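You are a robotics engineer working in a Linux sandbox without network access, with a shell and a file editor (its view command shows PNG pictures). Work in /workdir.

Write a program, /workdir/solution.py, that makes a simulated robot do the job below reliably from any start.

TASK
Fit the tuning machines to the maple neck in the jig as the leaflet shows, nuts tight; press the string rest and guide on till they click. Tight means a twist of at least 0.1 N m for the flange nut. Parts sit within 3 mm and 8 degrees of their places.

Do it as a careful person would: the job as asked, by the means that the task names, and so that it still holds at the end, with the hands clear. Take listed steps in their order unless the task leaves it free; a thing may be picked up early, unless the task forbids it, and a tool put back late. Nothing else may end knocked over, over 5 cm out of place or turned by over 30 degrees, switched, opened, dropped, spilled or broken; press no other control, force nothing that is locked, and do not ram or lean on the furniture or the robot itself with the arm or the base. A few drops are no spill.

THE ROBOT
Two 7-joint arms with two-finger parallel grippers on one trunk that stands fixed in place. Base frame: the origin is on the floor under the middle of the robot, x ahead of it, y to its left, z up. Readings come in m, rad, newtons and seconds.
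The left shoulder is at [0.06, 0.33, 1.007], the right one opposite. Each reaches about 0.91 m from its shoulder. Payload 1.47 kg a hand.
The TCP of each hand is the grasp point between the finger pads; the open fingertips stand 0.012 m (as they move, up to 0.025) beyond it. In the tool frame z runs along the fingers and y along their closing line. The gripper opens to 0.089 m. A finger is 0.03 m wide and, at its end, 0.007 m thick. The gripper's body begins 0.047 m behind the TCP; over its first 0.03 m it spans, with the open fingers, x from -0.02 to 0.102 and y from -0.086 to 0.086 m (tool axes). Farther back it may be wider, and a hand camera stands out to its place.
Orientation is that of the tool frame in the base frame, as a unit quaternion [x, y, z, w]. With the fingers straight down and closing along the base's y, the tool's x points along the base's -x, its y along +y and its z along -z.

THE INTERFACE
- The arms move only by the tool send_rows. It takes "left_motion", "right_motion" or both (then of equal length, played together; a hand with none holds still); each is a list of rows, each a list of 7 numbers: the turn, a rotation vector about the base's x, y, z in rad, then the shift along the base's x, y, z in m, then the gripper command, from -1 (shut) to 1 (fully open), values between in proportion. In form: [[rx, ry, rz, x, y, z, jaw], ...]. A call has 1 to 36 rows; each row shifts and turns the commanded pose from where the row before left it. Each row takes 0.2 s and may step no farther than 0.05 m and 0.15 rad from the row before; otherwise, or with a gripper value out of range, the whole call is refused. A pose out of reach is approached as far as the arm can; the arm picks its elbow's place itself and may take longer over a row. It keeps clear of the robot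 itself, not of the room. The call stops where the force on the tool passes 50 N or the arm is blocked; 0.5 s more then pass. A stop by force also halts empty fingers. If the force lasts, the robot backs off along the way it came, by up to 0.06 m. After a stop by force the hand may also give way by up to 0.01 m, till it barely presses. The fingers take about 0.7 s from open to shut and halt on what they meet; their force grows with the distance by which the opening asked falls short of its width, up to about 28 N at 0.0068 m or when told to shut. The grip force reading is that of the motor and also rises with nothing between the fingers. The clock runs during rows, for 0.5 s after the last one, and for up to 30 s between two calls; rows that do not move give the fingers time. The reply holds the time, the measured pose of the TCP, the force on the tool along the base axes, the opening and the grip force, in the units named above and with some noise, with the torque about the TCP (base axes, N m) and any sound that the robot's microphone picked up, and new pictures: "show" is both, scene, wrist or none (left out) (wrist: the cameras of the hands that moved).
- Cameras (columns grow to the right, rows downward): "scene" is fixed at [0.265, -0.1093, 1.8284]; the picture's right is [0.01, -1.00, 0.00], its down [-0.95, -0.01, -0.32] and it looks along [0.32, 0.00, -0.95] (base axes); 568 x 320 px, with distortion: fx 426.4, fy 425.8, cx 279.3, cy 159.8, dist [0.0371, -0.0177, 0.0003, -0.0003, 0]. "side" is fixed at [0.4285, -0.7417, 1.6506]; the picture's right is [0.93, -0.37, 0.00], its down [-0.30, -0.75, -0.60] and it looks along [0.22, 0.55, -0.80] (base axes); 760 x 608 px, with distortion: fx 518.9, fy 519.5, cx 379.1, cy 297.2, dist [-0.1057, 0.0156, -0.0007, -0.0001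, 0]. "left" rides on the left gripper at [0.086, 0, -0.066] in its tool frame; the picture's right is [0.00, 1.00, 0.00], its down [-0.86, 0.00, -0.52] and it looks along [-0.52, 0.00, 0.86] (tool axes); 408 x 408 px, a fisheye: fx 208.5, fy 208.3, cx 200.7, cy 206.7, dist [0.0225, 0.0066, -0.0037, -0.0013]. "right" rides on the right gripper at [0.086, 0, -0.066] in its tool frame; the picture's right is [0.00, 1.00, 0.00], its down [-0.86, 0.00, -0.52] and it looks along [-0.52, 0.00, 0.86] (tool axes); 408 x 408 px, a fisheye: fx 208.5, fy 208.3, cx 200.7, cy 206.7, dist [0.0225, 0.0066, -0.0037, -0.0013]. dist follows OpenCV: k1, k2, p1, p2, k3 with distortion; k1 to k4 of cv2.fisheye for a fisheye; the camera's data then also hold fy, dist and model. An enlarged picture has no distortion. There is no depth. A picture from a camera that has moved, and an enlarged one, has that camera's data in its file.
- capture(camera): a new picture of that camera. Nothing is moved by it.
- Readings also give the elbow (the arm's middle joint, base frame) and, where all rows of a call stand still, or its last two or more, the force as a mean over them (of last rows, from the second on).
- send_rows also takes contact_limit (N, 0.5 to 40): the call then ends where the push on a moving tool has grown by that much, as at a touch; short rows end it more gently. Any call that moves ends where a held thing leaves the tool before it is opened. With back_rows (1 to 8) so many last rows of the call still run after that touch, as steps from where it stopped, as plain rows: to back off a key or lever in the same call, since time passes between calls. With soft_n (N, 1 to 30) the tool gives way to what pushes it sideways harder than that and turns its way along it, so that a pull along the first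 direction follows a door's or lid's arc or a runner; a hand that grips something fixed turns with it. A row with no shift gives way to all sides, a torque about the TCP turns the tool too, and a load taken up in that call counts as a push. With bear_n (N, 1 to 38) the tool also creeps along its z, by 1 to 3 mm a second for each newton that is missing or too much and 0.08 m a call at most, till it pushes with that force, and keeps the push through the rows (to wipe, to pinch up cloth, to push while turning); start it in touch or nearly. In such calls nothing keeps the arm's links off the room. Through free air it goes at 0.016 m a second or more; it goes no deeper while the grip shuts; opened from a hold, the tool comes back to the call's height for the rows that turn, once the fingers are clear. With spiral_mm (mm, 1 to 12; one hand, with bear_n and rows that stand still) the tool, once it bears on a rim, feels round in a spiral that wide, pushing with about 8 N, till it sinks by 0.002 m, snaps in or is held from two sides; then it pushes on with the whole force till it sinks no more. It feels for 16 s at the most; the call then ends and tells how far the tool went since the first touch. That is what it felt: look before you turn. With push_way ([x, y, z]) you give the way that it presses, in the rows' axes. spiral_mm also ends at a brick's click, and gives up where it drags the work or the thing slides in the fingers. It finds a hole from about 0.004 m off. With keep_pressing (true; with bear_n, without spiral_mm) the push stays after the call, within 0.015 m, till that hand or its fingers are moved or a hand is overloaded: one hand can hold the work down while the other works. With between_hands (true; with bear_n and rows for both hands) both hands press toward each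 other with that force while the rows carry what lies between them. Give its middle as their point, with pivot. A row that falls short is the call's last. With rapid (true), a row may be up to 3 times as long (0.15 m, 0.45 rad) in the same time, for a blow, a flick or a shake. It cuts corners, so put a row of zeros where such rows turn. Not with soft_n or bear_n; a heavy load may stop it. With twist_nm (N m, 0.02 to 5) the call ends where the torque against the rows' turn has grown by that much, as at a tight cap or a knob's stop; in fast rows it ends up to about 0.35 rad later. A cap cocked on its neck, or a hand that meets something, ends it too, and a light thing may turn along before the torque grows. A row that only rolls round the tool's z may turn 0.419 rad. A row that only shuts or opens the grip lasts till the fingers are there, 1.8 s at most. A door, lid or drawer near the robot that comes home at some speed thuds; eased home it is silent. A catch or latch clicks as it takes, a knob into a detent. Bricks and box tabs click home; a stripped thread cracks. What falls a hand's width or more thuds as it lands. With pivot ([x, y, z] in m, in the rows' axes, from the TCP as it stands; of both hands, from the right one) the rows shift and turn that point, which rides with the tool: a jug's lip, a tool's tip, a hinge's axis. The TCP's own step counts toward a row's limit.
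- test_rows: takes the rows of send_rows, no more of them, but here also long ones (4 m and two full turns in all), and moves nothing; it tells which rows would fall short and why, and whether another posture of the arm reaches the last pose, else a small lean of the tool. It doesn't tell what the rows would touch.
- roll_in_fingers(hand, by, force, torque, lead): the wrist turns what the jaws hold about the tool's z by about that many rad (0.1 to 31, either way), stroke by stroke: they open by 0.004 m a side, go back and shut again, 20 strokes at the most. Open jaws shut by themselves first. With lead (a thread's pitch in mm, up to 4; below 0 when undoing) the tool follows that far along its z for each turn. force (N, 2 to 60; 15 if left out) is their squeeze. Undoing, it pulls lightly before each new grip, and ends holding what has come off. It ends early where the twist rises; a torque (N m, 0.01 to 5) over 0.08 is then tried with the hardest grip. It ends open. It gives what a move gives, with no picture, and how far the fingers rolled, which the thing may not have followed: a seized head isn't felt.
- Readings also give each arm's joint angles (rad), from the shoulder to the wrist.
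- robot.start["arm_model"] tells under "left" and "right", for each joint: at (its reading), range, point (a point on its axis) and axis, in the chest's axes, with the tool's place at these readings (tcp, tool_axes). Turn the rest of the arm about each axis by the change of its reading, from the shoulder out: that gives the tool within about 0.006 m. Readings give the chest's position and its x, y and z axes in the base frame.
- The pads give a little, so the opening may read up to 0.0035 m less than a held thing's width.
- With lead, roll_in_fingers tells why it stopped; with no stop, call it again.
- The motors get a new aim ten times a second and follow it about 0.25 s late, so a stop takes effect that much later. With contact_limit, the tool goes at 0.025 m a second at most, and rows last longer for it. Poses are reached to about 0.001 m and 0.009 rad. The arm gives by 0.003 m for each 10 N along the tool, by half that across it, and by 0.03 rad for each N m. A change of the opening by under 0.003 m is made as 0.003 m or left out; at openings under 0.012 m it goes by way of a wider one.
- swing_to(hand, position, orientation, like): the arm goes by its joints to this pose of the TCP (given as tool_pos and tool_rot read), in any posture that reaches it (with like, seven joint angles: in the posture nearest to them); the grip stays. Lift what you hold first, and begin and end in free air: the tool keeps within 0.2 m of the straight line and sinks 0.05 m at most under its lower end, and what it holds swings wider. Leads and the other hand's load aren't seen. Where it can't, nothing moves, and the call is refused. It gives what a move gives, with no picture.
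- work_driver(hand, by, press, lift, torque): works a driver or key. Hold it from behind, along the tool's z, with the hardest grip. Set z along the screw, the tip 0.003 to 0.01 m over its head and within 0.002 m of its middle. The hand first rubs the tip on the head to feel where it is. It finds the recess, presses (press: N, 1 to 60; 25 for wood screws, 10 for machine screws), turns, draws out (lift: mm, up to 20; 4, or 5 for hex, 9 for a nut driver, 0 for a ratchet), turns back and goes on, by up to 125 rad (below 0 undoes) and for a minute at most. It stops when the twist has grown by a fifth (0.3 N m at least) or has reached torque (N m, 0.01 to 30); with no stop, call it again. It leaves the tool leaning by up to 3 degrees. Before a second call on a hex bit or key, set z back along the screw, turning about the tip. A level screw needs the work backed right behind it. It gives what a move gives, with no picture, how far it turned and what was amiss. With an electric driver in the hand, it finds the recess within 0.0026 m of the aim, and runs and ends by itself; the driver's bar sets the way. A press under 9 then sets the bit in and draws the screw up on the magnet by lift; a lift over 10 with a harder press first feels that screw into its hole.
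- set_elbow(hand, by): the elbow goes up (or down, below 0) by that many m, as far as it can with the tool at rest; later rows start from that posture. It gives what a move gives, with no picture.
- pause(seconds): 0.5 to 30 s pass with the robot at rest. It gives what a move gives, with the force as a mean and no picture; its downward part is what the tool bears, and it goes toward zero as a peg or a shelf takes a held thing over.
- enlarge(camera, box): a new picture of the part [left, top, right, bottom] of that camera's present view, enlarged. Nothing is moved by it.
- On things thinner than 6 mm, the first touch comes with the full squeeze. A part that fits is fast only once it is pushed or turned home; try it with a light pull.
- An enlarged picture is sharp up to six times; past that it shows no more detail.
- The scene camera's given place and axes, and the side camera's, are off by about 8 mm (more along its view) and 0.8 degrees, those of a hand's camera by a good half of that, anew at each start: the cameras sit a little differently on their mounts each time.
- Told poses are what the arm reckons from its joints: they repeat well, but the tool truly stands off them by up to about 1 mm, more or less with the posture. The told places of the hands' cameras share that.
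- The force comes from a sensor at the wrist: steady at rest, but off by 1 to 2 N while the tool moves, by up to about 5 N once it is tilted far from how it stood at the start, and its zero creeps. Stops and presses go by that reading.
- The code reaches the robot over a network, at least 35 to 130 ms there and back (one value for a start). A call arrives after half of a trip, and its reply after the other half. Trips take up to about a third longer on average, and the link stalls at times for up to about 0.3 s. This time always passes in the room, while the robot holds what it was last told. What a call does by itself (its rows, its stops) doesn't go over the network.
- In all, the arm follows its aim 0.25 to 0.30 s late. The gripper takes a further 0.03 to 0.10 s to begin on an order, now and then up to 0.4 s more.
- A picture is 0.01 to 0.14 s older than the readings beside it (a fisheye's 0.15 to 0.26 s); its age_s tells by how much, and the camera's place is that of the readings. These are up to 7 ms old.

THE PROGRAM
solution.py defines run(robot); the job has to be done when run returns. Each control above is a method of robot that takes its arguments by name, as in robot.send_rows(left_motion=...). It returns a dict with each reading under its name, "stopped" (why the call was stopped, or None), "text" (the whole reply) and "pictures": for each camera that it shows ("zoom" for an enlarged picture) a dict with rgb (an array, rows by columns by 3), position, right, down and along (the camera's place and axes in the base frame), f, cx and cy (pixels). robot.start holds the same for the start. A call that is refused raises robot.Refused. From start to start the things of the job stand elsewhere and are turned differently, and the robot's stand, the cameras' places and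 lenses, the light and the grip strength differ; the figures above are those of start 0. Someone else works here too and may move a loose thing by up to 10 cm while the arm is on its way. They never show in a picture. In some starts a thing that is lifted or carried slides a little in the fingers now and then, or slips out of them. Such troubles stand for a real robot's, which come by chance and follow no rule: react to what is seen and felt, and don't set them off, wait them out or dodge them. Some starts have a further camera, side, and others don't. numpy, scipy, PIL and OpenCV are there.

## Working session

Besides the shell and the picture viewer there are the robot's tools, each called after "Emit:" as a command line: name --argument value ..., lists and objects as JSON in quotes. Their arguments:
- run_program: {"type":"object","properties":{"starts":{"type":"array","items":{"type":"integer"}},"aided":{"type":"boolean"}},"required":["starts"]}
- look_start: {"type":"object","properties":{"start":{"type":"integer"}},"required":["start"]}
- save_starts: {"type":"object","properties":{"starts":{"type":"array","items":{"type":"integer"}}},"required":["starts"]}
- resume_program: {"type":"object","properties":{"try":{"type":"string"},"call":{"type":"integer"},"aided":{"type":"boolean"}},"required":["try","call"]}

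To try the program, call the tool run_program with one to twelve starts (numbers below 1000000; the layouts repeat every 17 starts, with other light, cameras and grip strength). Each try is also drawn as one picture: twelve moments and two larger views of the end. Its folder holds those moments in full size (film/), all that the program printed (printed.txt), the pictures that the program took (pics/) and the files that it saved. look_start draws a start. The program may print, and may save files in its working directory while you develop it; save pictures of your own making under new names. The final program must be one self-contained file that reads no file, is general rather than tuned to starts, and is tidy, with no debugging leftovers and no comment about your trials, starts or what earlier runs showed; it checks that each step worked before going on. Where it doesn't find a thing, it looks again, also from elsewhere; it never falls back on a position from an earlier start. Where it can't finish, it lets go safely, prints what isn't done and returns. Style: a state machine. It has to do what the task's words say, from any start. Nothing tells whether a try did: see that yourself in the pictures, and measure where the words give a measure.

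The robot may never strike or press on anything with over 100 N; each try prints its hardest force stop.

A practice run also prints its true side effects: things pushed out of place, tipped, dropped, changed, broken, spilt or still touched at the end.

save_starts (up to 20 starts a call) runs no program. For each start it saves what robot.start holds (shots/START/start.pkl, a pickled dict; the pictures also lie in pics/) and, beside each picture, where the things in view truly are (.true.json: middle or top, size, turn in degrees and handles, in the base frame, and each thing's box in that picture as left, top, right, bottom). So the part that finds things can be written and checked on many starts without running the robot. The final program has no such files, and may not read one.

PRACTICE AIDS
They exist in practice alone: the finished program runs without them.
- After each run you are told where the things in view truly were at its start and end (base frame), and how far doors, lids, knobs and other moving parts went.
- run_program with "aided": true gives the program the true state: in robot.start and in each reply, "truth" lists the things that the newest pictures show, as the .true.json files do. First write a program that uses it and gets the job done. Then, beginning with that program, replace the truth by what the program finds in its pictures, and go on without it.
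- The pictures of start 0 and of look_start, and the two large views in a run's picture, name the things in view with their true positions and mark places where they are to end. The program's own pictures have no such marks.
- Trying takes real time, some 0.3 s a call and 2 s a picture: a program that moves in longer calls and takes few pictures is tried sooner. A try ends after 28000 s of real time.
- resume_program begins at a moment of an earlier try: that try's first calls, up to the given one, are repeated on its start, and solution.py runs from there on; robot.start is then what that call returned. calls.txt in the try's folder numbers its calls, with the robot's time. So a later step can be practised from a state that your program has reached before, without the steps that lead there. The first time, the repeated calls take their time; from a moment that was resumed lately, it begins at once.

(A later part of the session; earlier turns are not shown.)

```bash
cd /workdir; cat src/50_job.py
```

```text
# ---------------------------------------------------------------- the job

NUT_GAP = 6 * MM                    # a nut that sits loose on its post stands this high
THREAD_PITCH = 1 * MM
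TIGHT = 0.16
PIN_PLACE = Pose(vec(0, -66.3, 0))
SLOT_PLACE = Pose(vec(0, -97.8, 6))
NECK_HOLD = Pose(vec(0, -240, 14.2), pointing(-90))
FLAT_IN_UPRIGHT = Pose(vec(0, -2.8, 5.8), [[-1, 0, 0], [0, 0, 1], [0, 1, 0]])


class Job(Bench):
    """The state machine: each state is a method that returns the next one."""

    def __init__(self, robot):
        super().__init__(robot)
        self.empty_nests = self.bare_posts = None
        self.loose_nuts = {}
        self.rest_top = None

    # ---- finding the work

    def glimpses(self):
        """Whole pictures from both hands: first from where they are, then from other places."""
        yield from (self.left.look(), self.right.look())
        for x, yaw in itertools.product((0.45, 0.55), (180, 120, 240)):
            self.right.go(Pose([x, -0.15, 1.1], pointing(yaw)))
            yield self.right.look()

    def find_work(self):
        for view in self.glimpses():
            match, guess = find_headstock(view, np.arange(0.69, 0.88, 0.03))
            if match < 0.25:
                continue
            self.jig = guess @ JIG_BESIDE_NECK
            self.park(self.right)
            self.left.go(self.left.viewpoint(guess.p, 0.22, 10))
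            match, self.neck = find_headstock(self.left.look(guess.p, 0.085), guess.p[2] + np.arange(-0.04, 0.041, 0.01))
            if match > 0.5:
                return self.calibrate_left
        raise Trouble('the neck is nowhere to be seen')

    def calibrate(self, arm):
        """Finds where the arm's camera really sits, by the holes seen from all round and a touch on the jig."""
        sightings = []
        for winding, distance, angle in ((-120, 0.13, 10), (-60, 0.17, 30), (0, 0.13, 10), (0, 0.17, 30),
                                         (60, 0.13, 10), (120, 0.17, 30)):
            self.travel(arm, arm.viewpoint(self.neck.p, distance, angle, winding))
            view = arm.look(self.neck.p, 0.065)
            seen, merit = fit_holes(view, self.neck, 16 * MM)
            if merit > 0.5:
                sightings.append((view, seen))
        if len(sightings) < 5:
            raise Trouble('the holes do not show clearly')
        arm.mount, neck, miss = fit_mount(sightings, CAMERA_MOUNT, self.neck)
        if miss > 0.4 * MM:
            raise Trouble('the sightings of the holes disagree')
        jig = neck @ JIG_BESIDE_NECK
        spots = [Pose(jig(vec(x, y, 0)), pointing(jig.yaw + 180)) for x, y in ((-40, 70), (-30, -110))]
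        spot = max(spots, key=arm.slack).raised(finger_reach(0.0))
        arm.grip(0.0)
        self.travel(arm, spot.raised(22 * MM))
        if not arm.touch(spot.raised(-22 * MM), slow=44 * MM):
            raise Trouble("the jig's plate is not where it should be")
        error = arm.pose.p[2] - spot.p[2]
        arm.rise(0.05)
        arm.mount, self.neck, self.jig = arm.mount.raised(-error), neck.raised(error), jig.raised(error)
        log('calibrated', arm.side, (arm.mount.p - CAMERA_MOUNT.p) * 1e3, 'miss', miss * 1e3, 'n', len(sightings), self.neck, 'error', error * 1e3)

    def calibrate_left(self):
        self.calibrate(self.left)
        self.board = self.jig @ BOARD_UNDER_JIG
        return self.calibrate_right

    def calibrate_right(self):
        self.calibrate(self.use(self.right))
        self.bare_posts = sorted(range(6), key=lambda index: -norm(self.nest(index).p - self.left.shoulder))
        self.empty_nests = list(self.bare_posts)
        return self.fit_tuner

    # ---- the tuners

    def nest(self, index):
        return self.jig @ upright(POSTS[index] * MM, -90 * np.sign(POSTS[index][0]))

    def see_nests(self, view, radius=3 * MM):
        """Takes the jig's place from a picture of the nests."""
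        jig, merit = locate(view.behind(*[(TUNER, part.pose) for part in self.fitted]), NESTS, [self.jig], radius, PLANAR)
        log('nests', merit, self.jig.inverse() @ jig); show(view, (NESTS, jig))
        if merit < 0.4:
            raise Trouble('the nests do not show clearly')
        self.jig = upright(jig.p, self.jig.yaw + 0.3 * wrap(jig.yaw - self.jig.yaw))

    def fit_tuner(self):
        arm, index = self.left, self.empty_nests[0]
        nest, holds = self.nest(index), TUNERS.holds(range(-190, 11, 10))
        part = self.pick_out([TUNERS], lambda part: self.choose(arm, part, holds, [nest])[0])
        self.fetch(arm, part, holds, [nest])
        for _ in range(2):
            self.present(arm, self.nest(index), 12 * MM, 38 * MM)
            self.see_nests(arm.look(self.jig.p, 0.06).behind((TUNER, arm.pose @ arm.held[1].inverse())))
            goal = self.nest(index) @ arm.held[1]
            arm.settle(goal.raised(8 * MM))
            if arm.feel_in(goal, 2.5 * MM):
                arm.release()
                arm.rise(0.04)
                self.fitted.append(Part(TUNERS, self.nest(index)))
                return self.check_nests
            arm.rise(0.02)
        raise Trouble('the tuner does not go into its nest')

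    def check_nests(self):
        arm = self.use(self.left)
        self.travel(arm, arm.viewpoint(self.jig(vec(z=15)), 0.19, 22))
        view = arm.look(self.jig(vec(z=15)), 0.072)
        self.see_nests(view, 6 * MM)
        screens, self.fitted, self.empty_nests, shown = self.fitted, [], [], []
        for index in self.bare_posts:
            nest = self.nest(index)
            others = [(TUNER, part.pose) for part in screens if norm(part.pose.p - nest.p) > 0.02]
            seen, merit = locate(view.behind(*others), TUNER, [nest], 3 * MM, PLANAR)
            shown.append((index, round(merit, 2), round(norm(seen.p - nest.p) * 1e3, 1), round(wrap(seen.yaw - nest.yaw), 1), seen))
            if merit > 0.36:
                self.fitted.append(Part(TUNERS, nest))
            else:
                self.empty_nests.append(index)
        log('seated', ' '.join('%d:%.2f/%.1f/%.1f' % e[:4] for e in shown)); show(view, *[(TUNER, e[4]) for e in shown])
        return self.fit_tuner if self.empty_nests else self.take_neck

    # ---- the neck

    def take_neck(self):
        left, right = self.use(self.left), self.right
        self.travel(left, left.viewpoint(self.neck.p, 0.17, 5))
        seen, merit = fit_holes(left.look(self.neck.p, 0.065), self.neck, 5 * MM)
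        log('neck', merit, self.neck.inverse() @ seen)
        if merit < 0.5:
            raise Trouble('the neck is not where it was')
        self.travel(left, left.viewpoint(self.jig(vec(z=60)), 0.17, 5))
        self.see_nests(left.look(self.jig(vec(z=10)), 0.07))
        self.grip_neck()
        right.go(right.aim.raised(0.012), step=0.006)
        right.go(right.aim.raised(0.062), step=0.012)
        return self.lower_neck

    def grip_neck(self):
        arm, tool = self.right, self.neck @ NECK_HOLD
        arm.grip(0.068)
        self.descend(arm, tool)
        width = arm.grip(0.0)
        log('neck width', width * 1e3, (arm.pose.p - tool.p) * 1e3, arm.pose.yaw - tool.yaw)
        if abs(width - 47.6 * MM) > 3 * MM:
            arm.grip(0.068)
            raise Trouble('the neck is not between the fingers')

    def lower_neck(self):
        left, right = self.left, self.right
        neck = self.jig.raised(73 * MM)
        right.go(neck @ NECK_HOLD, step=0.02)
        for height in (66, 64, 56, 48, 40):
            view = left.look(neck.p, 0.06)
            neck, merit = locate(view, HOLES, [neck.raised(z * MM) for z in (0, -4, -8, 4)], 6 * MM, FREE); show(view, (HOLES, neck))
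            log('track', merit, self.jig.inverse() @ neck, rotvec(neck.R) * 57.3, right.read('force'), right.pose.yaw)
            before = right.pose.p
            goal = Pose(before + self.jig.raised(height * MM).p - neck.p, right.aim.R)
            right.settle(goal) if height > 60 else right.go(goal, step=0.004)
            neck = neck.shifted(right.pose.p - before)
        seat = right.pose.raised((self.jig @ NECK_ON_JIG).p[2] - neck.p[2])
        hit = right.touch(Pose(seat.p, right.aim.R).raised(-1 * MM), 12.0, 20 * MM, hold=2)
        log('neck down', hit, (right.pose.p - seat.p) * 1e3, 'vs pick', (right.pose.p - (self.neck @ NECK_HOLD).p)[2] * 1e3, right.read('force'))
        right.grip(0.066)
        right.rise(0.05)
        self.neck = self.jig @ NECK_ON_JIG
        return self.check_neck

    def check_neck(self):
        """Feels whether the fretboard has come down at both ends."""
        arm = self.right
        arm.grip(0.0)
        for y in (-470, -150):
            spot = self.neck @ Pose(vec(0, y, 11) + finger_reach(0.0) * UP, pointing(180))
            self.travel(arm, spot.raised(0.022))
            arm.touch(spot.raised(-4 * MM), slow=16 * MM)
            log('fretboard at', y, (arm.pose.p - spot.p) * 1e3)
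            arm.rise(0.02)
        return self.set_nut

    # ---- the nuts

    def post(self, index):
        return self.neck @ Pose(POSTS[index] * MM)

    def set_nut(self):
        if not self.bare_posts:
            return self.tighten_nut
        arm, index = self.left, self.bare_posts[0]
        holds = NUTS.holds(range(30, 360, 60), offsets=(-7, 7))
        places = [upright(self.post(index).p, yaw) for yaw in ANY_YAW]
        place = self.fetch(arm, self.pick_out([NUTS]), holds, places)
        view = self.present(arm, place, 23 * MM, 24 * MM)
        place, merit = locate(view, POST, [place], 2.5 * MM, SLIDING)
        log('post', merit, self.post(index).inverse() @ place); show(view, (POST, place))
        goal = place @ arm.held[1]
        arm.settle(goal.raised(20 * MM))
        if not arm.feel_in(goal.raised(NUT_GAP), 3 * MM):
            raise Trouble('the nut does not go over its post')
        arm.release()
        arm.rise(0.03)
        self.fitted.append(Part(NUTS, place.raised(NUT_GAP)))
        self.loose_nuts[self.bare_posts.pop(0)] = NUT_GAP
        return self.set_nut

    def tighten_nut(self):
        if not self.loose_nuts:
            return self.fit_rest
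        index = next(iter(self.loose_nuts))
        post = self.post(index)
        arm = self.hand_for(upright(post.p) @ NUTS.hold(0))
        middle = arm.facing(post.p)
        for pitch, span in ((0, 240), (6, 120), (10, 60), (14, 60), (18, 60), (24, 60)):
            hold = NUTS.hold(0, pitch).raised(0.5 * MM * (pitch == 0))
            if all(arm.slack(upright(post.p, middle + side * (span / 2 + 30)).raised(0.03) @ hold) > 4 * MM for side in (-1, 1)):
                break
        arm.grip(NUTS.opening)
        self.travel(arm, upright(post.p, middle).raised(0.034) @ hold)
        view = arm.look(post(vec(z=10)), 0.02)
        nut, merit = locate(view.behind((POST, post)), NUT, [upright(post.p, yaw).raised(self.loose_nuts[index]) for yaw in range(0, 60, 6)], 2.5 * MM, PLANAR)
        log('nut on post', index, arm.side, pitch, merit, post.inverse() @ nut); show(view, (NUT, nut))
        axis = np.r_[nut.p[:2], post.p[2]]

        def at(yaw):
            return upright(axis, yaw).raised(self.loose_nuts[index]) @ hold

        def twist():
            return (arm.read('wrist_torque') + np.cross(arm.pose.p - axis, arm.read('force')))[2]

        def arc(start, end, fast):
            count = int(np.ceil(np.radians(abs(end - start)) / (0.41 if fast and not pitch else 0.14)))
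            poses = [at(yaw) for yaw in np.linspace(start, end, count + 1)[1:]]
            return poses if pitch else [Pose(arm.aim.p, pose.R) for pose in poses]

        flats, turned = nut.yaw + 30, 0.0
        while turned < 3600:
            start = middle + span / 2 + wrap(flats - middle - span / 2, 60)
            if turned:
                arm.send(arc(arm.aim.yaw + 360 * round((middle - arm.aim.yaw) / 360), start, True) + [at(start)], hold=1)
            else:
                arm.go(at(start).raised(0.02))
                arm.touch(at(start), 5.0)
                arm.settle(at(start))
            idle = twist()
            width = arm.grip(0.0)
            stopped = arm.send(arc(start, start - span, self.loose_nuts[index] > 1.5 * MM), twist_nm=0.08)
            yaw = start - span
            if stopped:
                yaw = middle + wrap(arm.pose.yaw - middle)
                twists = []
                for yaw in yaw - 2.0 * np.arange(1, 16):
                    arm.send([at(yaw)], hold=2)
                    twists.append(twist() - idle)
                    if twists[-1] > TIGHT:
                        break
                log('finish', turned + start - yaw, 'width', width * 1e3, arm.opening * 1e3, np.array(twists) * 100)
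            arm.grip(NUTS.opening)
            turned += start - yaw
            flats = yaw
            self.loose_nuts[index] = max(0.0, self.loose_nuts[index] - (start - yaw) / 360 * THREAD_PITCH)
            if abs(width - NUTS.width) > 0.5 * MM: log('width', width * 1e3, turned)
            if stopped and max(twists) > 0.13:
                arm.rise(0.03)
                del self.loose_nuts[index]
                return self.tighten_nut
        raise Trouble('the nut does not come tight')

    # ---- the string rest

    def meeting(self):
        """The upright rest's pose where it passes from hand to hand."""
        return Pose([0.45, 0.0, self.jig.p[2] + 0.125], turn('x', 45))

    def pass_to_right(self):
        left, right = self.left, self.right
        _, hold = left.held
        if hold.R[1, 0] > 0:
            hold = upright(vec(), 180) @ hold
        tool = self.meeting() @ FLAT_IN_UPRIGHT @ hold
        self.travel(left, Pose(tool.p, pointing(tool.yaw)))
        left.settle(tool)
        bar = self.meeting().shifted(left.pose.p - tool.p)
        grip = RESTS.hold(180)
        right.grip(RESTS.opening)
        right.go(bar @ grip.raised(0.06))
        right.go(bar @ grip.raised(0.015), step=0.015)
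        if right.touch(bar @ grip):
            raise Trouble('the right hand does not get round the string rest')
        right.send([], hold=3)
        miss = bar.inverse()(right.pose.p) - grip.p
        log('handover', right.grip(0.0) * 1e3, miss * 1e3)
        left.release()
        right.held = RESTS, grip.shifted(miss * [1, 0, 1])
        right.go(bar @ grip.raised(0.06), step=0.015)

    def pass_to_left(self):
        left, right = self.left, self.right
        _, grip = right.held
        hold = FLAT_RESTS.hold(90)
        tool = self.meeting() @ FLAT_IN_UPRIGHT @ hold
        self.travel(right, Pose((self.meeting() @ grip.raised(0.06)).p, pointing(180)))
        right.go(self.meeting() @ grip.raised(0.06))
        left.grip(FLAT_RESTS.opening)
        self.travel(left, Pose(tool.p, pointing(tool.yaw)))
        left.settle(tool)
        right.go(self.meeting() @ grip.raised(0.015), step=0.015)
        if right.touch(self.meeting() @ grip):
            raise Trouble('the string rest does not get between the left fingers')
        right.send([], hold=3)
        log('handback', left.grip(0.0) * 1e3)
        right.release()
        left.held = FLAT_RESTS, hold
        right.go(self.meeting() @ grip.raised(0.06), step=0.015)

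    def fit_rest(self):
        slot = self.neck @ SLOT_PLACE
        part = self.pick_out([RESTS, FLAT_RESTS])
        if part.kind is RESTS:
            self.fetch(self.right, part, RESTS.holds((0, 180), pitches=[0]))
            if self.right.held[1].R[1, 1] > 0:
                self.right.held = RESTS, upright(vec(), 180) @ self.right.held[1]
        else:
            yaws = (90, 270) if self.rest_top is None else (90,) if part.pose.R[:, 1] @ self.rest_top > 0 else (270,)
            self.fetch(self.left, part, FLAT_RESTS.holds(yaws, pitches=[0]))
            self.pass_to_right()
        arm = self.use(self.right)
        view = self.present(arm, slot, 16 * MM, 36 * MM)
        seen, merit = locate(view, SLOT, [slot], 2 * MM, SLIDING)
        log('slot', merit, slot.inverse() @ seen); show(view, (SLOT, seen))
        slot = seen if merit > 0.5 else slot
        goal = slot @ arm.held[1]
        arm.go((slot @ Pose(vec(0, -9, 11)) @ arm.held[1]))
        arm.touch(slot @ Pose(vec(0, -9, 0)) @ arm.held[1], slow=12 * MM)
        fretboard = arm.pose.p[2] - goal.p[2]
        log('fretboard', fretboard * 1e3)
        across = 0.0
        for _ in range(8):
            arm.rise(2.5 * MM + goal.p[2] + fretboard - arm.pose.p[2])
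            arm.settle((slot @ Pose(across * slot.R[:, 1] @ slot.R) @ arm.held[1]).raised(fretboard + 2.5 * MM))
            arm.touch(arm.aim.raised(-11 * MM), slow=12 * MM)
            depth = goal.p[2] + fretboard - arm.pose.p[2]
            log('peck', depth * 1e3, (arm.pose.p - goal.p) * 1e3, arm.read('force'))
            if depth > 3 * MM or arm.heard():
                break
            across = (arm.pose.p - goal.p) @ slot.R[:, 1] + (0.6 if depth < MM else -0.6) * MM
        else:
            raise Trouble('the string rest does not go into its slot')
        if arm.press((10, 18, 26)):
            arm.release()
            arm.rise(0.04)
            self.fitted.append(Part(RESTS, slot))
            return self.set_guide
        arm.rise(0.04)
        self.pass_to_left()
        self.park(self.right)
        self.left.go(Pose(self.left.aim.p, pointing(-90)))
        self.rest_top = -self.put_down(self.left, holds=FLAT_RESTS.holds([270], pitches=[0])).pose.R[:, 1]
        raise Trouble('the string rest does not click in this way up')

    # ---- the string guide

    def set_guide(self):
        arm, pin = self.left, self.neck @ PIN_PLACE
        places = [upright(pin.p, yaw) for yaw in ANY_YAW]
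        place = self.fetch(arm, self.pick_out([GUIDES]), GUIDES.holds(ANY_YAW, offsets=(-7, 7)), places)
        view = self.present(arm, place, 18 * MM, 22 * MM)
        place, merit = locate(view, PIN, [place], 2.5 * MM, SLIDING)
        log('pin', merit, pin.inverse() @ place); show(view, (PIN, place))
        goal = place @ arm.held[1]
        arm.settle(goal.raised(9 * MM), 0.3 * MM)
        if not arm.feel_in(goal, 4 * MM):
            raise Trouble('the guide does not go over its pin')
        clicked = arm.heard()
        arm.release()
        arm.rise(0.03)
        self.fitted.append(Part(GUIDES, place))
        return self.withdraw if clicked else self.press_guide

    def press_guide(self):
        top = upright(self.fitted[-1].pose.p, self.neck.yaw) @ Pose(vec(z=11.4) + finger_reach(0.0) * UP, pointing(180))
        arm = self.hand_for(top)
        arm.grip(0.0)
        self.travel(arm, top.raised(0.012))
        arm.settle(top.raised(6 * MM))
        arm.touch(top.raised(-2 * MM))
        log('touch', (arm.pose.p - top.p) * 1e3)
        clicked = arm.press((10, 18, 26, 32, 38))
        arm.rise(0.04)
        if not clicked:
            raise Trouble('the guide does not click')
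        return self.withdraw

    def withdraw(self):
        self.park(self.left)
        self.park(self.right)
        return None

    # ---- running

    def let_go(self):
        """After a trouble: puts down what the hands hold and draws them clear."""
        for arm in (self.left, self.right):
            if arm.pose.p[2] < self.jig.p[2] + 0.09:
                arm.rise(0.03)
            if arm.held:
                self.put_down(arm)

    def run(self, state):
        troubles = collections.Counter()
        while state:
            try:
                log('STATE', state.__name__)
                state = state()
            except Trouble as trouble:
                log('TROUBLE', trouble)
                troubles[state.__name__] += 1
                self.let_go()
                if troubles[state.__name__] > 4:
                    print(f'Not done: {state.__name__}: {trouble}')
                    return
        print('Done')


def run(robot):
    job = Job(robot)
    job.run(job.find_work)
```

```bash
cd /workdir; grep -v STATE runs/034_start68/log.txt | cut -c1-200 | head -170
```

```text
  49 c25 v9 calibrated left [-0.2, -1.1, -4.2] miss 0.12 n 6 <[585.8, -40.1, 784.2] yaw 0.0 tilt 0.0> error 4.21
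  88 c42 v15 calibrated right [-3.4, -1.3, 7.8] miss 0.13 n 6 <[586.7, -40.1, 784.9] yaw -0.0 tilt 0.0> error -7.88
  91 c47 v19 survey [6, 6, 0, 1, 2]
  98 c49 v20 inspect tuner  0.75 0.55 <[72.3, 278.6, 0.0] yaw -86.8 tilt 0.0>
  98 c49 v20 fetch tuner effort 4.44
 107 c53 v20 take tuner width 8.70 winding -0.99 lean 24.00 miss [-0.3, 0.2, 0.1]
 115 c57 v21 held tuner 0.59 <[0.1, 0.1, 0.0] yaw -1.7 tilt 0.0> width 8.70
 115 c58 v22 nests 0.83 <[-0.5, -1.0, 0.0] yaw -0.1 tilt 0.0>
 118 c60 v22 down [0.5, -0.2, 4.8] [-0.8, -0.3, 0.4]
 125 c61 v22 spiral [-0.0, 1.4, -1.4] [-0.1, -0.5, 0.8] : it sank and bears again, or is held from
 129 c65 v23 nests 0.90 <[-0.0, 1.0, 0.0] yaw 0.2 tilt 0.0>
 129 c65 v23 seated 0:0.70/0.8/-0.1 2:0.25/0.3/2.2 4:0.26/2.2/-1.0 1:0.27/3.7/0.7 3:0.25/3.4/1.9 5:0.68/4.2/-0.2
 133 c70 v27 survey [4, 6, 0, 1, 3]
 139 c72 v28 inspect tuner  0.76 0.61 <[72.6, 346.4, 0.0] yaw -98.0 tilt 0.0>
 139 c72 v28 fetch tuner effort 4.46
 148 c76 v28 take tuner width 8.70 winding -7.67 lean 24.00 miss [-0.4, 0.2, -0.1]
 156 c80 v29 held tuner 0.61 <[0.1, -0.3, 0.0] yaw -1.4 tilt 0.0> width 8.70
 156 c81 v30 nests 0.80 <[-0.1, -0.4, 0.0] yaw 0.0 tilt 0.0>
 165 c86 v30 down [0.0, -0.0, -0.9] [-1.0, 0.3, 1.2]
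 171 c90 v31 nests 0.75 <[0.4, 0.7, 0.0] yaw 0.1 tilt 0.0>
 171 c90 v31 seated 0:0.67/1.0/0.2 2:0.64/0.2/0.1 4:0.27/2.8/-0.3 1:0.31/3.8/0.2 3:0.39/1.6/-0.7 5:0.33/1.5/-0.4
 174 c95 v35 survey [3, 6, 0, 1, 3]
 180 c97 v36 inspect tuner  0.72 0.57 <[2.6, 326.3, 0.0] yaw -80.8 tilt 0.0>
 180 c97 v36 fetch tuner effort 3.15
 188 c101 v36 take tuner width 8.70 winding 12.53 lean 16.00 miss [0.1, -0.2, -0.2]
 196 c105 v37 held tuner 0.54 <[0.3, -0.3, 0.0] yaw 0.1 tilt 0.0> width 8.70
 196 c106 v38 nests 0.73 <[0.1, -0.7, 0.0] yaw -0.0 tilt 0.0>
 200 c108 v38 down [-0.2, -0.5, -1.0] [-0.7, 0.4, 1.6]
 205 c112 v39 nests 0.77 <[-0.1, 0.3, 0.0] yaw 0.1 tilt 0.0>
 205 c112 v39 seated 0:0.70/0.8/0.4 2:0.68/0.2/0.0 4:0.65/0.5/-0.5 1:0.27/4.4/0.4 3:0.31/3.9/0.2 5:0.26/3.7/3.3
 209 c117 v43 survey [3, 6, 0, 1, 2]
 215 c119 v44 inspect tuner  0.77 0.55 <[10.5, 279.2, 0.0] yaw 144.1 tilt 0.0>
 215 c119 v44 fetch tuner effort 4.62
 227 c125 v44 take tuner width 8.70 winding -8.63 lean 24.00 miss [-0.1, 0.0, 0.2]
 235 c129 v45 held tuner 0.51 <[-0.1, 0.1, 0.0] yaw 0.3 tilt 0.0> width 8.70
 235 c130 v46 nests 0.78 <[-0.4, -0.8, 0.0] yaw -0.2 tilt 0.0>
 241 c133 v46 down [0.1, 0.1, -0.8] [-0.8, 0.0, 2.1]
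 247 c137 v47 nests 0.65 <[0.8, 1.3, 0.0] yaw 0.0 tilt 0.0>
 247 c137 v47 seated 0:0.56/0.8/-0.1 2:0.60/0.5/0.4 4:0.69/1.2/0.2 1:0.62/0.5/0.6 3:0.33/3.6/-0.1 5:0.35/2.5/-0.5
 251 c142 v51 survey [2, 6, 0, 1, 1]
 257 c144 v52 inspect tuner  0.65 0.52 <[0.5, 425.3, 0.0] yaw -166.4 tilt 0.0>
 257 c144 v52 fetch tuner effort 3.40
 266 c148 v52 take tuner width 8.70 winding 27.71 lean 16.00 miss [-0.1, 0.1, 0.3]
 275 c152 v53 held tuner 0.55 <[-0.0, 0.1, 0.0] yaw 0.3 tilt 0.0> width 8.70
 275 c153 v54 nests 0.76 <[-1.0, -1.3, 0.0] yaw -0.1 tilt 0.0>
 284 c158 v54 down [-0.1, -0.2, -0.8] [-0.3, 0.0, 2.0]
 290 c162 v55 nests 0.81 <[0.4, 0.4, 0.0] yaw -0.0 tilt 0.0>
 290 c162 v55 seated 0:0.62/0.5/0.1 2:0.63/0.1/0.4 4:0.70/0.5/0.5 1:0.59/0.2/0.3 3:0.68/0.7/0.2 5:0.35/3.1/-0.9
 294 c167 v59 survey [1, 6, 0, 1, 1]
 300 c169 v60 inspect tuner  0.71 0.53 <[72.9, 414.4, 0.0] yaw -84.1 tilt 0.0>
 300 c169 v60 fetch tuner effort 3.02
 311 c173 v60 take tuner width 8.70 winding 100.42 lean 8.00 miss [0.0, 0.3, -0.1]
 322 c177 v61 held tuner 0.58 <[-0.2, 0.2, 0.0] yaw 0.3 tilt 0.0> width 8.70
 322 c178 v62 nests 0.75 <[-0.4, -0.2, 0.0] yaw 0.0 tilt 0.0>
 326 c180 v62 down [-0.0, 0.1, -0.6] [-0.3, -0.1, 2.4]
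 332 c184 v63 nests 0.74 <[0.4, 0.2, 0.0] yaw -0.0 tilt 0.0>
 332 c184 v63 seated 0:0.61/0.6/0.0 2:0.63/0.1/0.4 4:0.73/0.5/0.3 1:0.61/0.2/0.5 3:0.69/0.7/0.3 5:0.59/0.2/0.1
 335 c186 v64 neck 0.81 <[-0.8, -0.2, -0.8] yaw 0.0 tilt 0.3>
 338 c188 v65 nests 0.81 <[-0.3, 0.3, 0.0] yaw 0.1 tilt 0.0>
 348 c192 v65 neck width 47.70 [-0.0, -0.3, -0.3] 0.17
 356 c196 v66 track 0.88 <[0.2, 0.1, 71.4] yaw -0.1 tilt 0.2> [-0.1, -0.2, -0.1] [-0.4, -0.9, -4.8] -90.00
 363 c201 v67 track 0.85 <[0.3, 0.3, 67.1] yaw -0.1 tilt 0.3> [0.2, 0.2, -0.1] [-0.4, -0.8, -4.8] -90.00
 365 c203 v68 track 0.83 <[0.2, 0.3, 64.1] yaw -0.1 tilt 0.0> [-0.0, 0.0, -0.1] [-0.3, -0.7, -5.0] -90.00
 367 c205 v69 track 0.87 <[-0.3, -0.2, 56.1] yaw -0.1 tilt 0.0> [0.0, -0.0, -0.1] [-0.5, -0.7, -4.4] -90.00
 369 c207 v70 track 0.90 <[-0.2, 0.1, 48.1] yaw -0.1 tilt 0.1> [-0.0, -0.1, -0.1] [-0.2, -0.6, -4.6] -90.00
 374 c209 v70 neck down False [0.8, -0.4, -0.7] vs pick 14.80 [-0.4, -0.9, -3.3]
 386 c214 v70 fretboard at -470 [0.5, -0.1, 0.3]
 395 c217 v70 fretboard at -150 [-0.1, 0.6, 0.6]
 402 c224 v74 survey [0, 6, 0, 1, 3]
 408 c226 v75 inspect nut  0.89 0.81 <[-111.1, 366.6, 0.0] yaw 18.9 tilt 0.0>
 408 c226 v75 fetch nut effort 6.37
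 416 c230 v75 take nut width 14.10 winding 0.80 lean 24.00 miss [-0.0, -0.4, -0.1]
 426 c235 v76 held nut 0.88 <[-0.0, -0.2, 0.0] yaw -0.3 tilt 0.0> width 14.10
 426 c235 v76 post 0.97 <[-1.1, 0.3, 0.0] yaw 15.0 tilt 0.0>
 434 c239 v76 down [0.4, -0.1, -0.9] [0.3, -0.2, 0.3]
 441 c246 v80 survey [0, 5, 0, 1, 3]
 447 c248 v81 inspect nut  0.85 0.82 <[-98.0, 409.2, 0.0] yaw 21.2 tilt 0.0>
 447 c248 v81 fetch nut effort 4.56
 456 c252 v81 take nut width 14.10 winding -1.93 lean 24.00 miss [0.1, -0.4, 0.3]
 464 c257 v82 held nut 0.86 <[0.0, -0.3, 0.0] yaw -0.3 tilt 0.0> width 14.10
 464 c257 v82 post 0.51 <[-0.2, 1.0, 0.0] yaw 15.0 tilt 0.0>
 468 c259 v82 down [0.5, -0.8, -0.9] [-0.8, -1.0, 0.5]
 474 c266 v86 survey [0, 4, 0, 1, 2]
 481 c268 v87 inspect nut  0.88 0.82 <[-52.0, 429.2, 0.0] yaw 29.9 tilt 0.0>
 481 c268 v87 fetch nut effort 3.89
 491 c272 v87 take nut width 14.10 winding 63.91 lean 16.00 miss [0.3, -0.7, 0.2]
 498 c276 v88 held nut 0.88 <[0.1, -0.2, 0.0] yaw 0.4 tilt 0.0> width 14.10
 498 c276 v88 post 0.66 <[0.5, -0.5, 0.0] yaw -45.0 tilt 0.0>
 508 c281 v88 down [-0.1, -0.1, -0.8] [-0.4, 0.1, 0.3]
 515 c288 v92 survey [0, 3, 0, 1, 3]
 520 c290 v93 inspect nut  0.85 0.83 <[-51.9, 337.5, 0.0] yaw 3.9 tilt 0.0>
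 520 c290 v93 fetch nut effort 3.32
 528 c294 v93 take nut width 14.10 winding -12.51 lean 16.00 miss [0.4, -0.0, 0.0]
 536 c298 v94 held nut 0.85 <[-0.3, -0.1, 0.0] yaw -0.4 tilt 0.0> width 14.10
 536 c298 v94 post 0.66 <[0.7, -0.2, 0.0] yaw 30.0 tilt 0.0>
 546 c303 v94 down [-0.4, -0.2, -0.9] [-0.5, -0.3, 0.4]
 552 c310 v98 survey [0, 2, 0, 1, 3]
 558 c312 v99 inspect nut  0.85 0.82 <[-52.2, 383.4, 0.0] yaw 47.1 tilt 0.0>
 558 c312 v99 fetch nut effort 3.35
 567 c316 v99 take nut width 14.10 winding 25.93 lean 16.00 miss [0.3, 0.2, 0.3]
 574 c320 v100 held nut 0.86 <[0.1, -0.3, 0.0] yaw -0.4 tilt 0.0> width 14.10
 574 c320 v100 post 0.64 <[0.9, -0.4, 0.0] yaw 30.0 tilt 0.0>
 580 c323 v100 down [0.4, -0.2, -0.7] [-0.8, -0.2, 0.2]
 587 c330 v104 survey [0, 1, 0, 1, 3]
 592 c332 v105 inspect nut  0.87 0.84 <[-78.2, 292.6, 0.0] yaw 21.6 tilt 0.0>
 592 c332 v105 fetch nut effort 2.33
 601 c336 v105 take nut width 14.10 winding 10.20 lean 8.00 miss [0.2, 0.0, 0.4]
 608 c340 v106 held nut 0.76 <[-0.4, 0.0, 0.0] yaw 0.0 tilt 0.0> width 14.10
 608 c340 v106 post 0.69 <[1.5, -0.1, 0.0] yaw 30.0 tilt 0.0>
 614 c343 v106 down [-0.4, -0.2, -1.0] [-0.2, -0.4, -0.1]
 625 c349 v107 nut on post 0 right 10 0.85 <[0.3, 0.5, 6.0] yaw 15.1 tilt 0.0>
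 909 c500 v107 finish 2171.59 width 14.10 14.40 [6.7, 9.1, 11.1, 12.0, 11.2, 18.2]
 918 c505 v108 nut on post 2 right 18 0.84 <[0.3, 0.6, 6.0] yaw 15.5 tilt 0.0>
1211 c657 v108 finish 2173.86 width 14.10 14.40 [9.9, 8.8, 10.8, 11.8, 15.8, 15.8, 16.8]
1219 c662 v109 nut on post 4 right 24 0.86 <[0.7, 0.7, 6.0] yaw 15.1 tilt 0.0>
1492 c811 v109 finish 2167.89 width 14.10 14.10 [13.2, 12.2, 12.3, 18.3]
1500 c816 v110 nut on post 1 right 0 0.83 <[0.3, 0.3, 6.0] yaw 30.0 tilt 0.0>
1617 c863 v110 finish 2173.46 width 14.10 14.40 [7.0, 8.0, 6.0, 10.0, 11.9, 12.9, 17.9]
1628 c868 v111 nut on post 3 right 0 0.82 <[0.1, 0.2, 6.0] yaw 30.9 tilt 0.0>
1733 c911 v111 finish 2170.21 width 14.10 14.10 [4.0, 6.0, 10.0, 8.0, 14.0, 17.0]
1744 c916 v112 nut on post 5 right 10 0.82 <[0.1, 0.8, 6.0] yaw 30.1 tilt 0.0>
2029 c1067 v112 finish 2170.97 width 14.10 14.40 [10.5, 9.3, 10.2, 13.1, 14.8, 17.9]
2036 c1074 v116 survey [0, 0, 0, 1, 2]
2043 c1076 v117 inspect string rest flat 0.88 0.81 <[-134.5, 312.0, 0.0] yaw 140.8 tilt 0.0>
2043 c1076 v117 fetch string rest effort 1.18
2054 c1081 v117 take string rest width 42.00 winding 69.38 lean 0.00 miss [0.1, 0.0, -0.1]
2073 c1091 v117 handover 6.00 [0.4, 0.2, 0.5]
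2088 c1099 v118 held string rest 0.69 <[0.3, 0.3, 0.0] yaw 0.3 tilt 0.0> width 6.00
2088 c1099 v118 slot 0.78 <[-0.1, 0.8, 0.0] yaw 0.0 tilt 0.0>
2092 c1101 v118 fretboard 4.85
2100 c1105 v118 peck 3.90 [-0.5, 0.2, 1.0] [-0.8, -0.9, 0.8]
2101 c1106 v118 press 10 [718.6, -137.4, 838.9] [-1.3, -1.1, 9.0]
2103 c1107 v118 heard snap
2103 c1107 v118 press 18 [718.0, -137.5, 837.6] [-3.6, -1.4, 17.1]
2110 c1114 v122 survey [0, 0, 0, 0, 3]
2117 c1116 v123 inspect string guide  0.62 0.85 <[-69.8, 250.9, 0.0] yaw 0.0 tilt 0.0>
2117 c1116 v123 fetch string guide effort 6.20
2128 c1120 v123 take string guide width 12.30 winding 7.37 lean 28.00 miss [0.1, -0.0, 0.4]
2136 c1125 v124 held string guide 0.97 <[0.3, -0.2, 0.0] yaw 0.0 tilt 0.0> width 12.30
2136 c1125 v124 pin 0.00 <[-0.4, 1.1, 0.0] yaw -60.0 tilt 0.0>
2139 c1127 v124 down [0.3, 0.4, 6.6] [0.5, 0.2, 1.2]
2146 c1128 v124 spiral [-0.9, -2.4, -1.2] [0.2, 0.2, 1.3] : it sank and bears again, or is held from
2165 c1137 v124 touch [0.3, -0.0, 1.3]
2166 c1138 v124 press 10 [719.4, -105.0, 836.6] [-2.2, -1.5, 10.5]
2168 c1139 v124 heard snap
2168 c1139 v124 press 18 [719.0, -105.3, 835.4] [-3.5, -1.4, 16.7]
```

```bash
cd /workdir; for s in 69 76 77; do echo "== $s"; grep -v "STATE\|track\|nests" runs/034_start$s/log.txt | cut -c1-170 | grep -B3 -A1 "TROUBLE" | head -90; done
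```

```text
== 69
 188 c109 v36 fetch tuner effort 0.91
 198 c114 v36 take tuner width 8.80 winding -67.54 lean 0.00 miss [0.5, -0.1, 0.2]
 208 c119 v37 held tuner 0.32 <[-0.8, -0.9, 0.0] yaw 0.9 tilt 0.0> width 8.80
 208 c119 v37 TROUBLE the tuner has shifted in the fingers
 216 c122 v37 put down tuner <[100.0, 245.0, 0.0] yaw 149.9 tilt 0.0> [-0.2, 0.1, 5.8]
--
 663 c362 v107 fetch nut effort 2.66
 671 c366 v107 take nut width 14.00 winding -5.95 lean 0.00 miss [0.4, 0.1, 0.3]
 676 c368 v107 stopped stopped in row 8 (left hand): the held thing left the tool; the commanded pose is now the measured one
 676 c368 v107 TROUBLE what the left hand held has slipped out
 678 c373 v111 survey [0, 2, 0, 1, 2]
--
1595 c769 v132 press 26 [522.1, -138.2, 838.8] [-0.8, -0.5, 24.2]
1620 c781 v132 handback 42.00
1642 c791 v132 put down string rest <[-40.0, 225.0, 0.0] yaw -15.1 tilt 0.0> [0.3, -0.5, 1.2]
1646 c793 v132 TROUBLE the string rest does not click in this way up
1650 c795 v132 ELBOW [0.1001, 0.4119, 1.29]
--
1679 c812 v137 take string rest width 42.00 winding 109.29 lean 0.00 miss [0.3, -0.3, 0.3]
1700 c823 v137 handover 6.00 [-0.4, 1.0, 0.4]
1710 c828 v137 stopped stopped in row 3 (left hand): the arm was blocked; the commanded pose is now the measured one
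1710 c828 v137 TROUBLE the left arm was stopped on its way: stopped in row 3 (left hand): the arm was blocked; the commanded pose is now the measured one
1714 c831 v137 put down string rest <[-40.0, 225.0, 0.0] yaw 44.9 tilt 0.0> [2.2, -4.1, 81.1]
1715 c832 v137 heard thud
1723 c836 v137 stopped stopped in row 3 (left hand): the arm was blocked (forearm on something outside); the commanded pose is now the measured one
1723 c836 v137 TROUBLE the left arm was stopped on its way: stopped in row 3 (left hand): the arm was blocked (forearm on something outside); the commanded pose is now th
1726 c838 v137 ELBOW [0.067, 0.421, 1.2898]
1728 c843 v141 survey [0, 0, 0, 0, 2]
1728 c843 v141 TROUBLE no string rest is to be seen
1728 c847 v145 survey [0, 0, 0, 1, 2]
--
1780 c868 v147 take string rest width 42.00 winding -70.48 lean 0.00 miss [-0.6, 0.2, 0.5]
1805 c880 v147 handover 6.00 [-0.3, -0.6, 0.5]
1813 c884 v147 stopped stopped in row 8 (left hand): the arm was blocked; the commanded pose is now the measured one
1813 c884 v147 TROUBLE the left arm was stopped on its way: stopped in row 8 (left hand): the arm was blocked; the commanded pose is now the measured one
1817 c887 v147 put down string rest <[-40.0, 225.0, 0.0] yaw 44.9 tilt 0.0> [4.3, -11.0, 82.0]
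== 76
 101 c54 v20 fetch tuner effort 1.80
 110 c58 v20 take tuner width 8.70 winding -15.42 lean 8.00 miss [0.2, 0.1, -0.4]
 119 c62 v20 blocked [-0.1, -0.2, 14.8] [0.1, -0.3, 0.8]
 119 c62 v20 TROUBLE something is in the way of the left hand
 127 c66 v20 put down tuner <[-0.0, 385.0, 0.0] yaw -75.0 tilt 0.0> [-0.2, -0.0, 21.4]
--
 260 c144 v49 fetch tuner effort 1.19
 276 c152 v49 take tuner width 8.70 winding 65.10 lean 0.00 miss [0.8, -0.0, 0.1]
 280 c154 v49 stopped stopped in row 5 (left hand): the held thing left the tool; the commanded pose is now the measured one
 280 c154 v49 TROUBLE what the left hand held has slipped out
 283 c159 v53 survey [2, 6, 0, 1, 1]
--
 369 c200 v64 spiral [-0.7, 0.7, -0.4] [0.4, -0.1, 0.2] : it sank and bears again, or is held from
 376 c204 v65 seated 0:0.55/0.4/-0.1 2:0.55/0.2/0.2 1:0.60/0.1/-0.1 4:0.55/0.3/0.7 3:0.60/0.5/-0.4 5:0.29/3.2/2.5
 380 c209 v69 survey [0, 6, 0, 1, 1]
 380 c209 v69 TROUBLE no tuner is to be seen
 380 c213 v73 survey [0, 6, 0, 1, 1]
 380 c213 v73 TROUBLE no tuner is to be seen
 380 c217 v77 survey [0, 6, 0, 1, 2]
 380 c217 v77 TROUBLE no tuner is to be seen
== 77
 295 c159 v54 down [-0.0, -0.1, -0.3] [0.2, 0.2, 1.6]
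 302 c163 v55 seated 0:0.70/0.4/-0.4 2:0.66/0.5/-0.1 4:0.64/0.5/0.4 1:0.62/0.3/1.7 3:0.66/0.7/-0.2 5:0.31/3.0/0.3
 306 c168 v59 survey [0, 6, 1, 0, 3]
 306 c168 v59 TROUBLE no tuner is to be seen
 306 c172 v63 survey [0, 6, 1, 0, 3]
 306 c172 v63 TROUBLE no tuner is to be seen
 306 c176 v67 survey [0, 6, 1, 0, 3]
 306 c176 v67 TROUBLE no tuner is to be seen
 306 c180 v71 survey [0, 6, 1, 0, 3]
 306 c180 v71 TROUBLE no tuner is to be seen
 306 c184 v75 survey [0, 6, 1, 0, 3]
 306 c184 v75 TROUBLE no tuner is to be seen
```

```bash
cd /workdir; for s in 71 72 74 75 78 80 81 83; do echo "== $s"; grep  "finish\|fretboard at\|neck down\| width [0-9.]* [0-9.]*$" runs/034_start$s/log.txt | cut -c1-170 | cut -d' ' -f4- ; grep "track" runs/034_start$s/log.txt | tail -1; done | cut -c1-130
```

```text
== 71
v70 neck down False [0.3, -0.6, -0.2] vs pick 15.30 [0.3, 0.2, -4.1]
v70 fretboard at -470 [0.3, 0.8, 0.5]
v70 fretboard at -150 [0.5, -0.3, 0.4]
v107 finish 2173.19 width 14.00 14.00 [5.0, 2.0, 11.0, 11.0, 12.0, 16.0, 19.0]
v108 finish 2177.38 width 14.00 14.50 [4.0, 6.0, 6.0, 13.0, 12.0, 14.0, 11.0, 14.0, 20.0]
finish 2177.05 width 14.00 14.50 [8.0, 8.1, 9.1, 11.0, 15.1, 12.0, 14.0, 14.0, 20.1]
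finish 2173.34 width 14.00 14.00 [7.9, 7.9, 10.9, 10.9, 6.0, 14.0, 21.0]
finish 2173.28 width 14.00 14.00 [5.1, 7.1, 10.1, 14.0, 11.1, 16.0]
finish 2171.44 width 14.00 14.00 [12.0, 7.0, 11.0, 5.9, 18.0]
 403 c220 v70 track 0.88 <[-0.5, -0.0, 48.0] yaw 0.0 tilt 0.2> [0.1, -0.1, 0.0] [-0.3, -0.2, -5.4] -90.16
== 72
v72 neck down False [-0.1, 0.0, -0.7] vs pick 14.90 [0.0, 0.1, -4.8]
v72 fretboard at -470 [0.3, -0.3, 0.5]
v72 fretboard at -150 [0.5, 0.7, 0.5]
v109 finish 2173.70 width 14.00 14.00 [5.0, 9.0, 9.0, 9.0, 13.0, 12.0, 20.0]
v110 finish 2170.19 width 14.00 14.00 [5.0, 7.0, 9.0, 10.0, 10.0, 17.0]
finish 2172.37 width 14.00 14.00 [8.0, 4.0, 10.0, 11.0, 11.0, 12.0, 19.0]
finish 2175.42 width 14.00 14.30 [9.2, 11.1, 5.1, 12.1, 12.1, 15.1, 15.1, 19.1]
finish 2173.03 width 14.00 14.00 [8.1, 9.1, 10.1, 6.0, 12.0, 15.0, 18.9]
finish 2176.42 width 14.00 14.30 [9.1, 5.0, 9.1, 12.0, 15.0, 14.0, 13.0, 15.0, 16.1]
 427 c230 v72 track 0.90 <[-0.1, 0.5, 48.1] yaw 0.5 tilt 0.3> [0.1, -0.3, 0.6] [-0.2, 0.1, -5.6] -89.60
== 74
v75 neck down False [0.3, 0.0, 2.0] vs pick 15.00 [0.2, -0.4, 1.3]
v75 fretboard at -470 [-0.7, -0.2, 0.6]
v75 fretboard at -150 [0.2, 0.7, 0.5]
v113 finish 2167.96 width 14.00 14.00 [6.0, 9.0, 9.0, 12.0, 8.0, 18.0]
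v114 finish 2171.89 width 14.00 14.00 [8.1, 6.1, 10.0, 12.1, 13.0, 17.0]
finish 2169.88 width 14.00 14.40 [7.1, 10.9, 8.9, 10.9, 17.9]
finish 2171.39 width 14.00 14.40 [9.0, 7.0, 8.0, 14.1, 10.0, 17.0]
finish 2179.85 width 14.00 14.40 [8.0, 7.0, 12.1, 9.0, 10.0, 13.0, 12.0, 11.9, 11.9, 17.9]
finish 2170.80 width 14.00 14.40 [6.1, 6.0, 10.0, 11.0, 10.0, 8.0, 17.0]
 412 c229 v75 track 0.85 <[0.1, -0.8, 47.8] yaw -0.4 tilt 0.5> [0.1, -0.5, -0.5] [-0.2, -0.2, -5.3] -90.16
== 75
v79 neck down False [0.3, 0.7, -0.4] vs pick 14.60 [1.2, -0.5, -3.2]
v79 fretboard at -470 [0.1, 0.6, 0.7]
v79 fretboard at -150 [0.1, -0.8, 0.4]
v116 finish 2169.45 width 14.10 14.10 [6.0, 5.0, 3.0, 13.0, 11.0, 17.9]
v117 finish 2179.55 width 14.10 14.30 [5.0, 6.0, 6.0, 12.0, 14.0, 13.0, 12.0, 15.0, 15.0, 19.0]
finish 2169.71 width 14.10 14.10 [6.0, 15.0, 8.0, 8.0, 16.0]
finish 2171.85 width 14.10 14.10 [8.0, 8.9, 10.0, 11.9, 16.0, 18.0]
finish 2174.90 width 14.10 14.10 [10.9, 13.9, 11.9, 15.9, 17.9]
finish 2170.97 width 14.10 14.10 [3.9, 9.9, 9.9, 12.9, 15.9, 16.8]
 473 c256 v79 track 0.91 <[0.1, -0.2, 48.3] yaw -0.1 tilt 0.3> [-0.3, 0.1, -0.2] [0.6, -0.5, -4.5] -90.16
== 78
v70 neck down False [0.0, -0.3, -1.0] vs pick 14.60 [-0.2, -0.2, -4.1]
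v70 fretboard at -470 [-0.3, -0.1, 0.6]
v70 fretboard at -150 [0.1, 0.7, 0.4]
v107 finish 149.23 width 14.00 14.00 [1.0, -0.0, 1.0, 1.0, 1.0, 2.0, 2.0, 1.0, 2.0, 2.0, -0.0, 1.0, 1.0, 1.0, 1.0]
v107 finish 2175.70 width 14.00 14.40 [7.0, 12.0, 10.0, 9.0, 12.0, 14.0, 15.0, 21.0]
v108 finish 2176.09 width 14.00 14.40 [3.0, 6.0, 13.0, 4.0, 6.0, 12.0, 11.0, 21.0]
finish 2172.82 width 14.00 14.00 [10.1, 8.1, 10.1, 11.1, 8.0, 15.1, 19.1]
finish 2170.99 width 14.00 14.00 [4.9, 3.8, 9.8, 11.8, 14.8, 18.8]
finish 2178.17 width 14.00 14.40 [7.0, 7.0, 8.0, 13.0, 12.0, 11.0, 13.0, 16.0, 15.0, 20.0]
finish 2171.65 width 14.00 14.00 [12.0, 9.0, 9.0, 19.0]
 401 c226 v70 track 0.73 <[-0.0, 0.1, 47.7] yaw -0.5 tilt 0.8> [-0.5, -0.6, -0.6] [0.0, -0.2, -4.6] -90.40
== 80
v70 neck down False [0.5, 0.2, -0.1] vs pick 15.10 [0.0, 0.0, -1.2]
v70 fretboard at -470 [-0.2, -0.6, 0.6]
v70 fretboard at -150 [-0.3, 0.6, 0.5]
v113 finish 2177.58 width 14.10 14.40 [9.0, 7.0, 11.0, 8.0, 13.0, 14.0, 13.0, 15.0, 20.0]
v114 finish 2175.81 width 14.10 14.40 [9.9, 10.9, 11.8, 12.9, 11.9, 11.9, 13.9, 17.9]
finish 2177.79 width 14.10 14.40 [7.9, 10.8, 9.9, 10.8, 14.9, 14.9, 15.9, 13.0, 17.9]
finish 2174.00 width 14.10 14.40 [4.0, 9.0, 11.0, 13.0, 13.0, 16.0, 18.0]
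finish 2171.85 width 14.10 14.40 [7.0, 9.0, 9.0, 11.0, 11.0, 20.0]
finish 2171.20 width 14.10 14.40 [2.0, 7.0, 9.9, 9.9, 14.0, 17.0]
 414 c225 v70 track 0.89 <[0.0, 0.0, 48.0] yaw -0.0 tilt 0.3> [-0.1, -0.3, 0.0] [0.1, 0.2, -5.2] -90.16
== 81
v70 neck down False [-0.4, 0.1, -1.6] vs pick 14.70 [0.4, 0.3, -5.3]
v70 fretboard at -470 [-0.6, -0.6, 0.7]
v70 fretboard at -150 [0.2, -0.4, 0.2]
v113 finish 2169.79 width 14.10 14.10 [1.0, 10.0, 7.0, 7.0, 16.0]
v114 finish 2178.83 width 14.10 14.30 [8.9, 9.9, 3.9, 9.9, 13.0, 11.0, 14.0, 12.0, 14.0, 23.0]
finish 2171.73 width 14.10 14.10 [6.0, 6.0, 10.0, 14.0, 8.0, 11.0, 18.0]
finish 2175.34 width 14.10 14.30 [2.0, 7.0, 4.0, 7.0, 14.0, 13.0, 15.0, 17.0]
finish 2177.91 width 14.10 14.30 [4.9, 9.0, 8.0, 9.9, 13.0, 15.0, 14.0, 12.0, 17.0]
finish 2172.85 width 14.10 14.10 [7.0, 13.0, 8.0, 12.0, 17.0]
 394 c224 v70 track 0.85 <[-0.2, 0.3, 48.8] yaw -0.1 tilt 0.3> [-0.3, 0.0, -0.1] [0.3, 0.3, -5.7] -90.16
== 83
v70 neck down False [0.4, 0.2, -1.2] vs pick 14.60 [0.7, -0.3, -4.0]
v70 fretboard at -470 [0.6, -0.0, 0.6]
v70 fretboard at -150 [-0.1, 0.1, 0.5]
v108 finish 2169.68 width 14.00 14.00 [7.0, 8.0, 8.0, 9.0, 18.0]
v109 finish 2171.71 width 14.00 14.00 [8.1, 8.1, 12.1, 11.1, 9.1, 18.1]
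finish 2173.32 width 14.00 14.00 [1.0, 8.0, 10.0, 8.0, 14.0, 10.0, 19.0]
finish 2173.52 width 14.00 14.00 [4.0, 7.9, 9.0, 8.0, 9.0, 14.0, 17.0]
finish 2177.34 width 14.00 14.30 [11.0, 10.0, 12.0, 13.0, 12.0, 15.0, 18.0]
finish 2169.75 width 14.00 14.00 [5.0, 5.0, 7.0, 7.0, 17.0]
 379 c209 v70 track 0.83 <[-0.1, 0.5, 47.9] yaw 0.5 tilt 0.5> [-0.4, -0.2, 0.6] [0.5, -0.3, -4.6] -89.68
```

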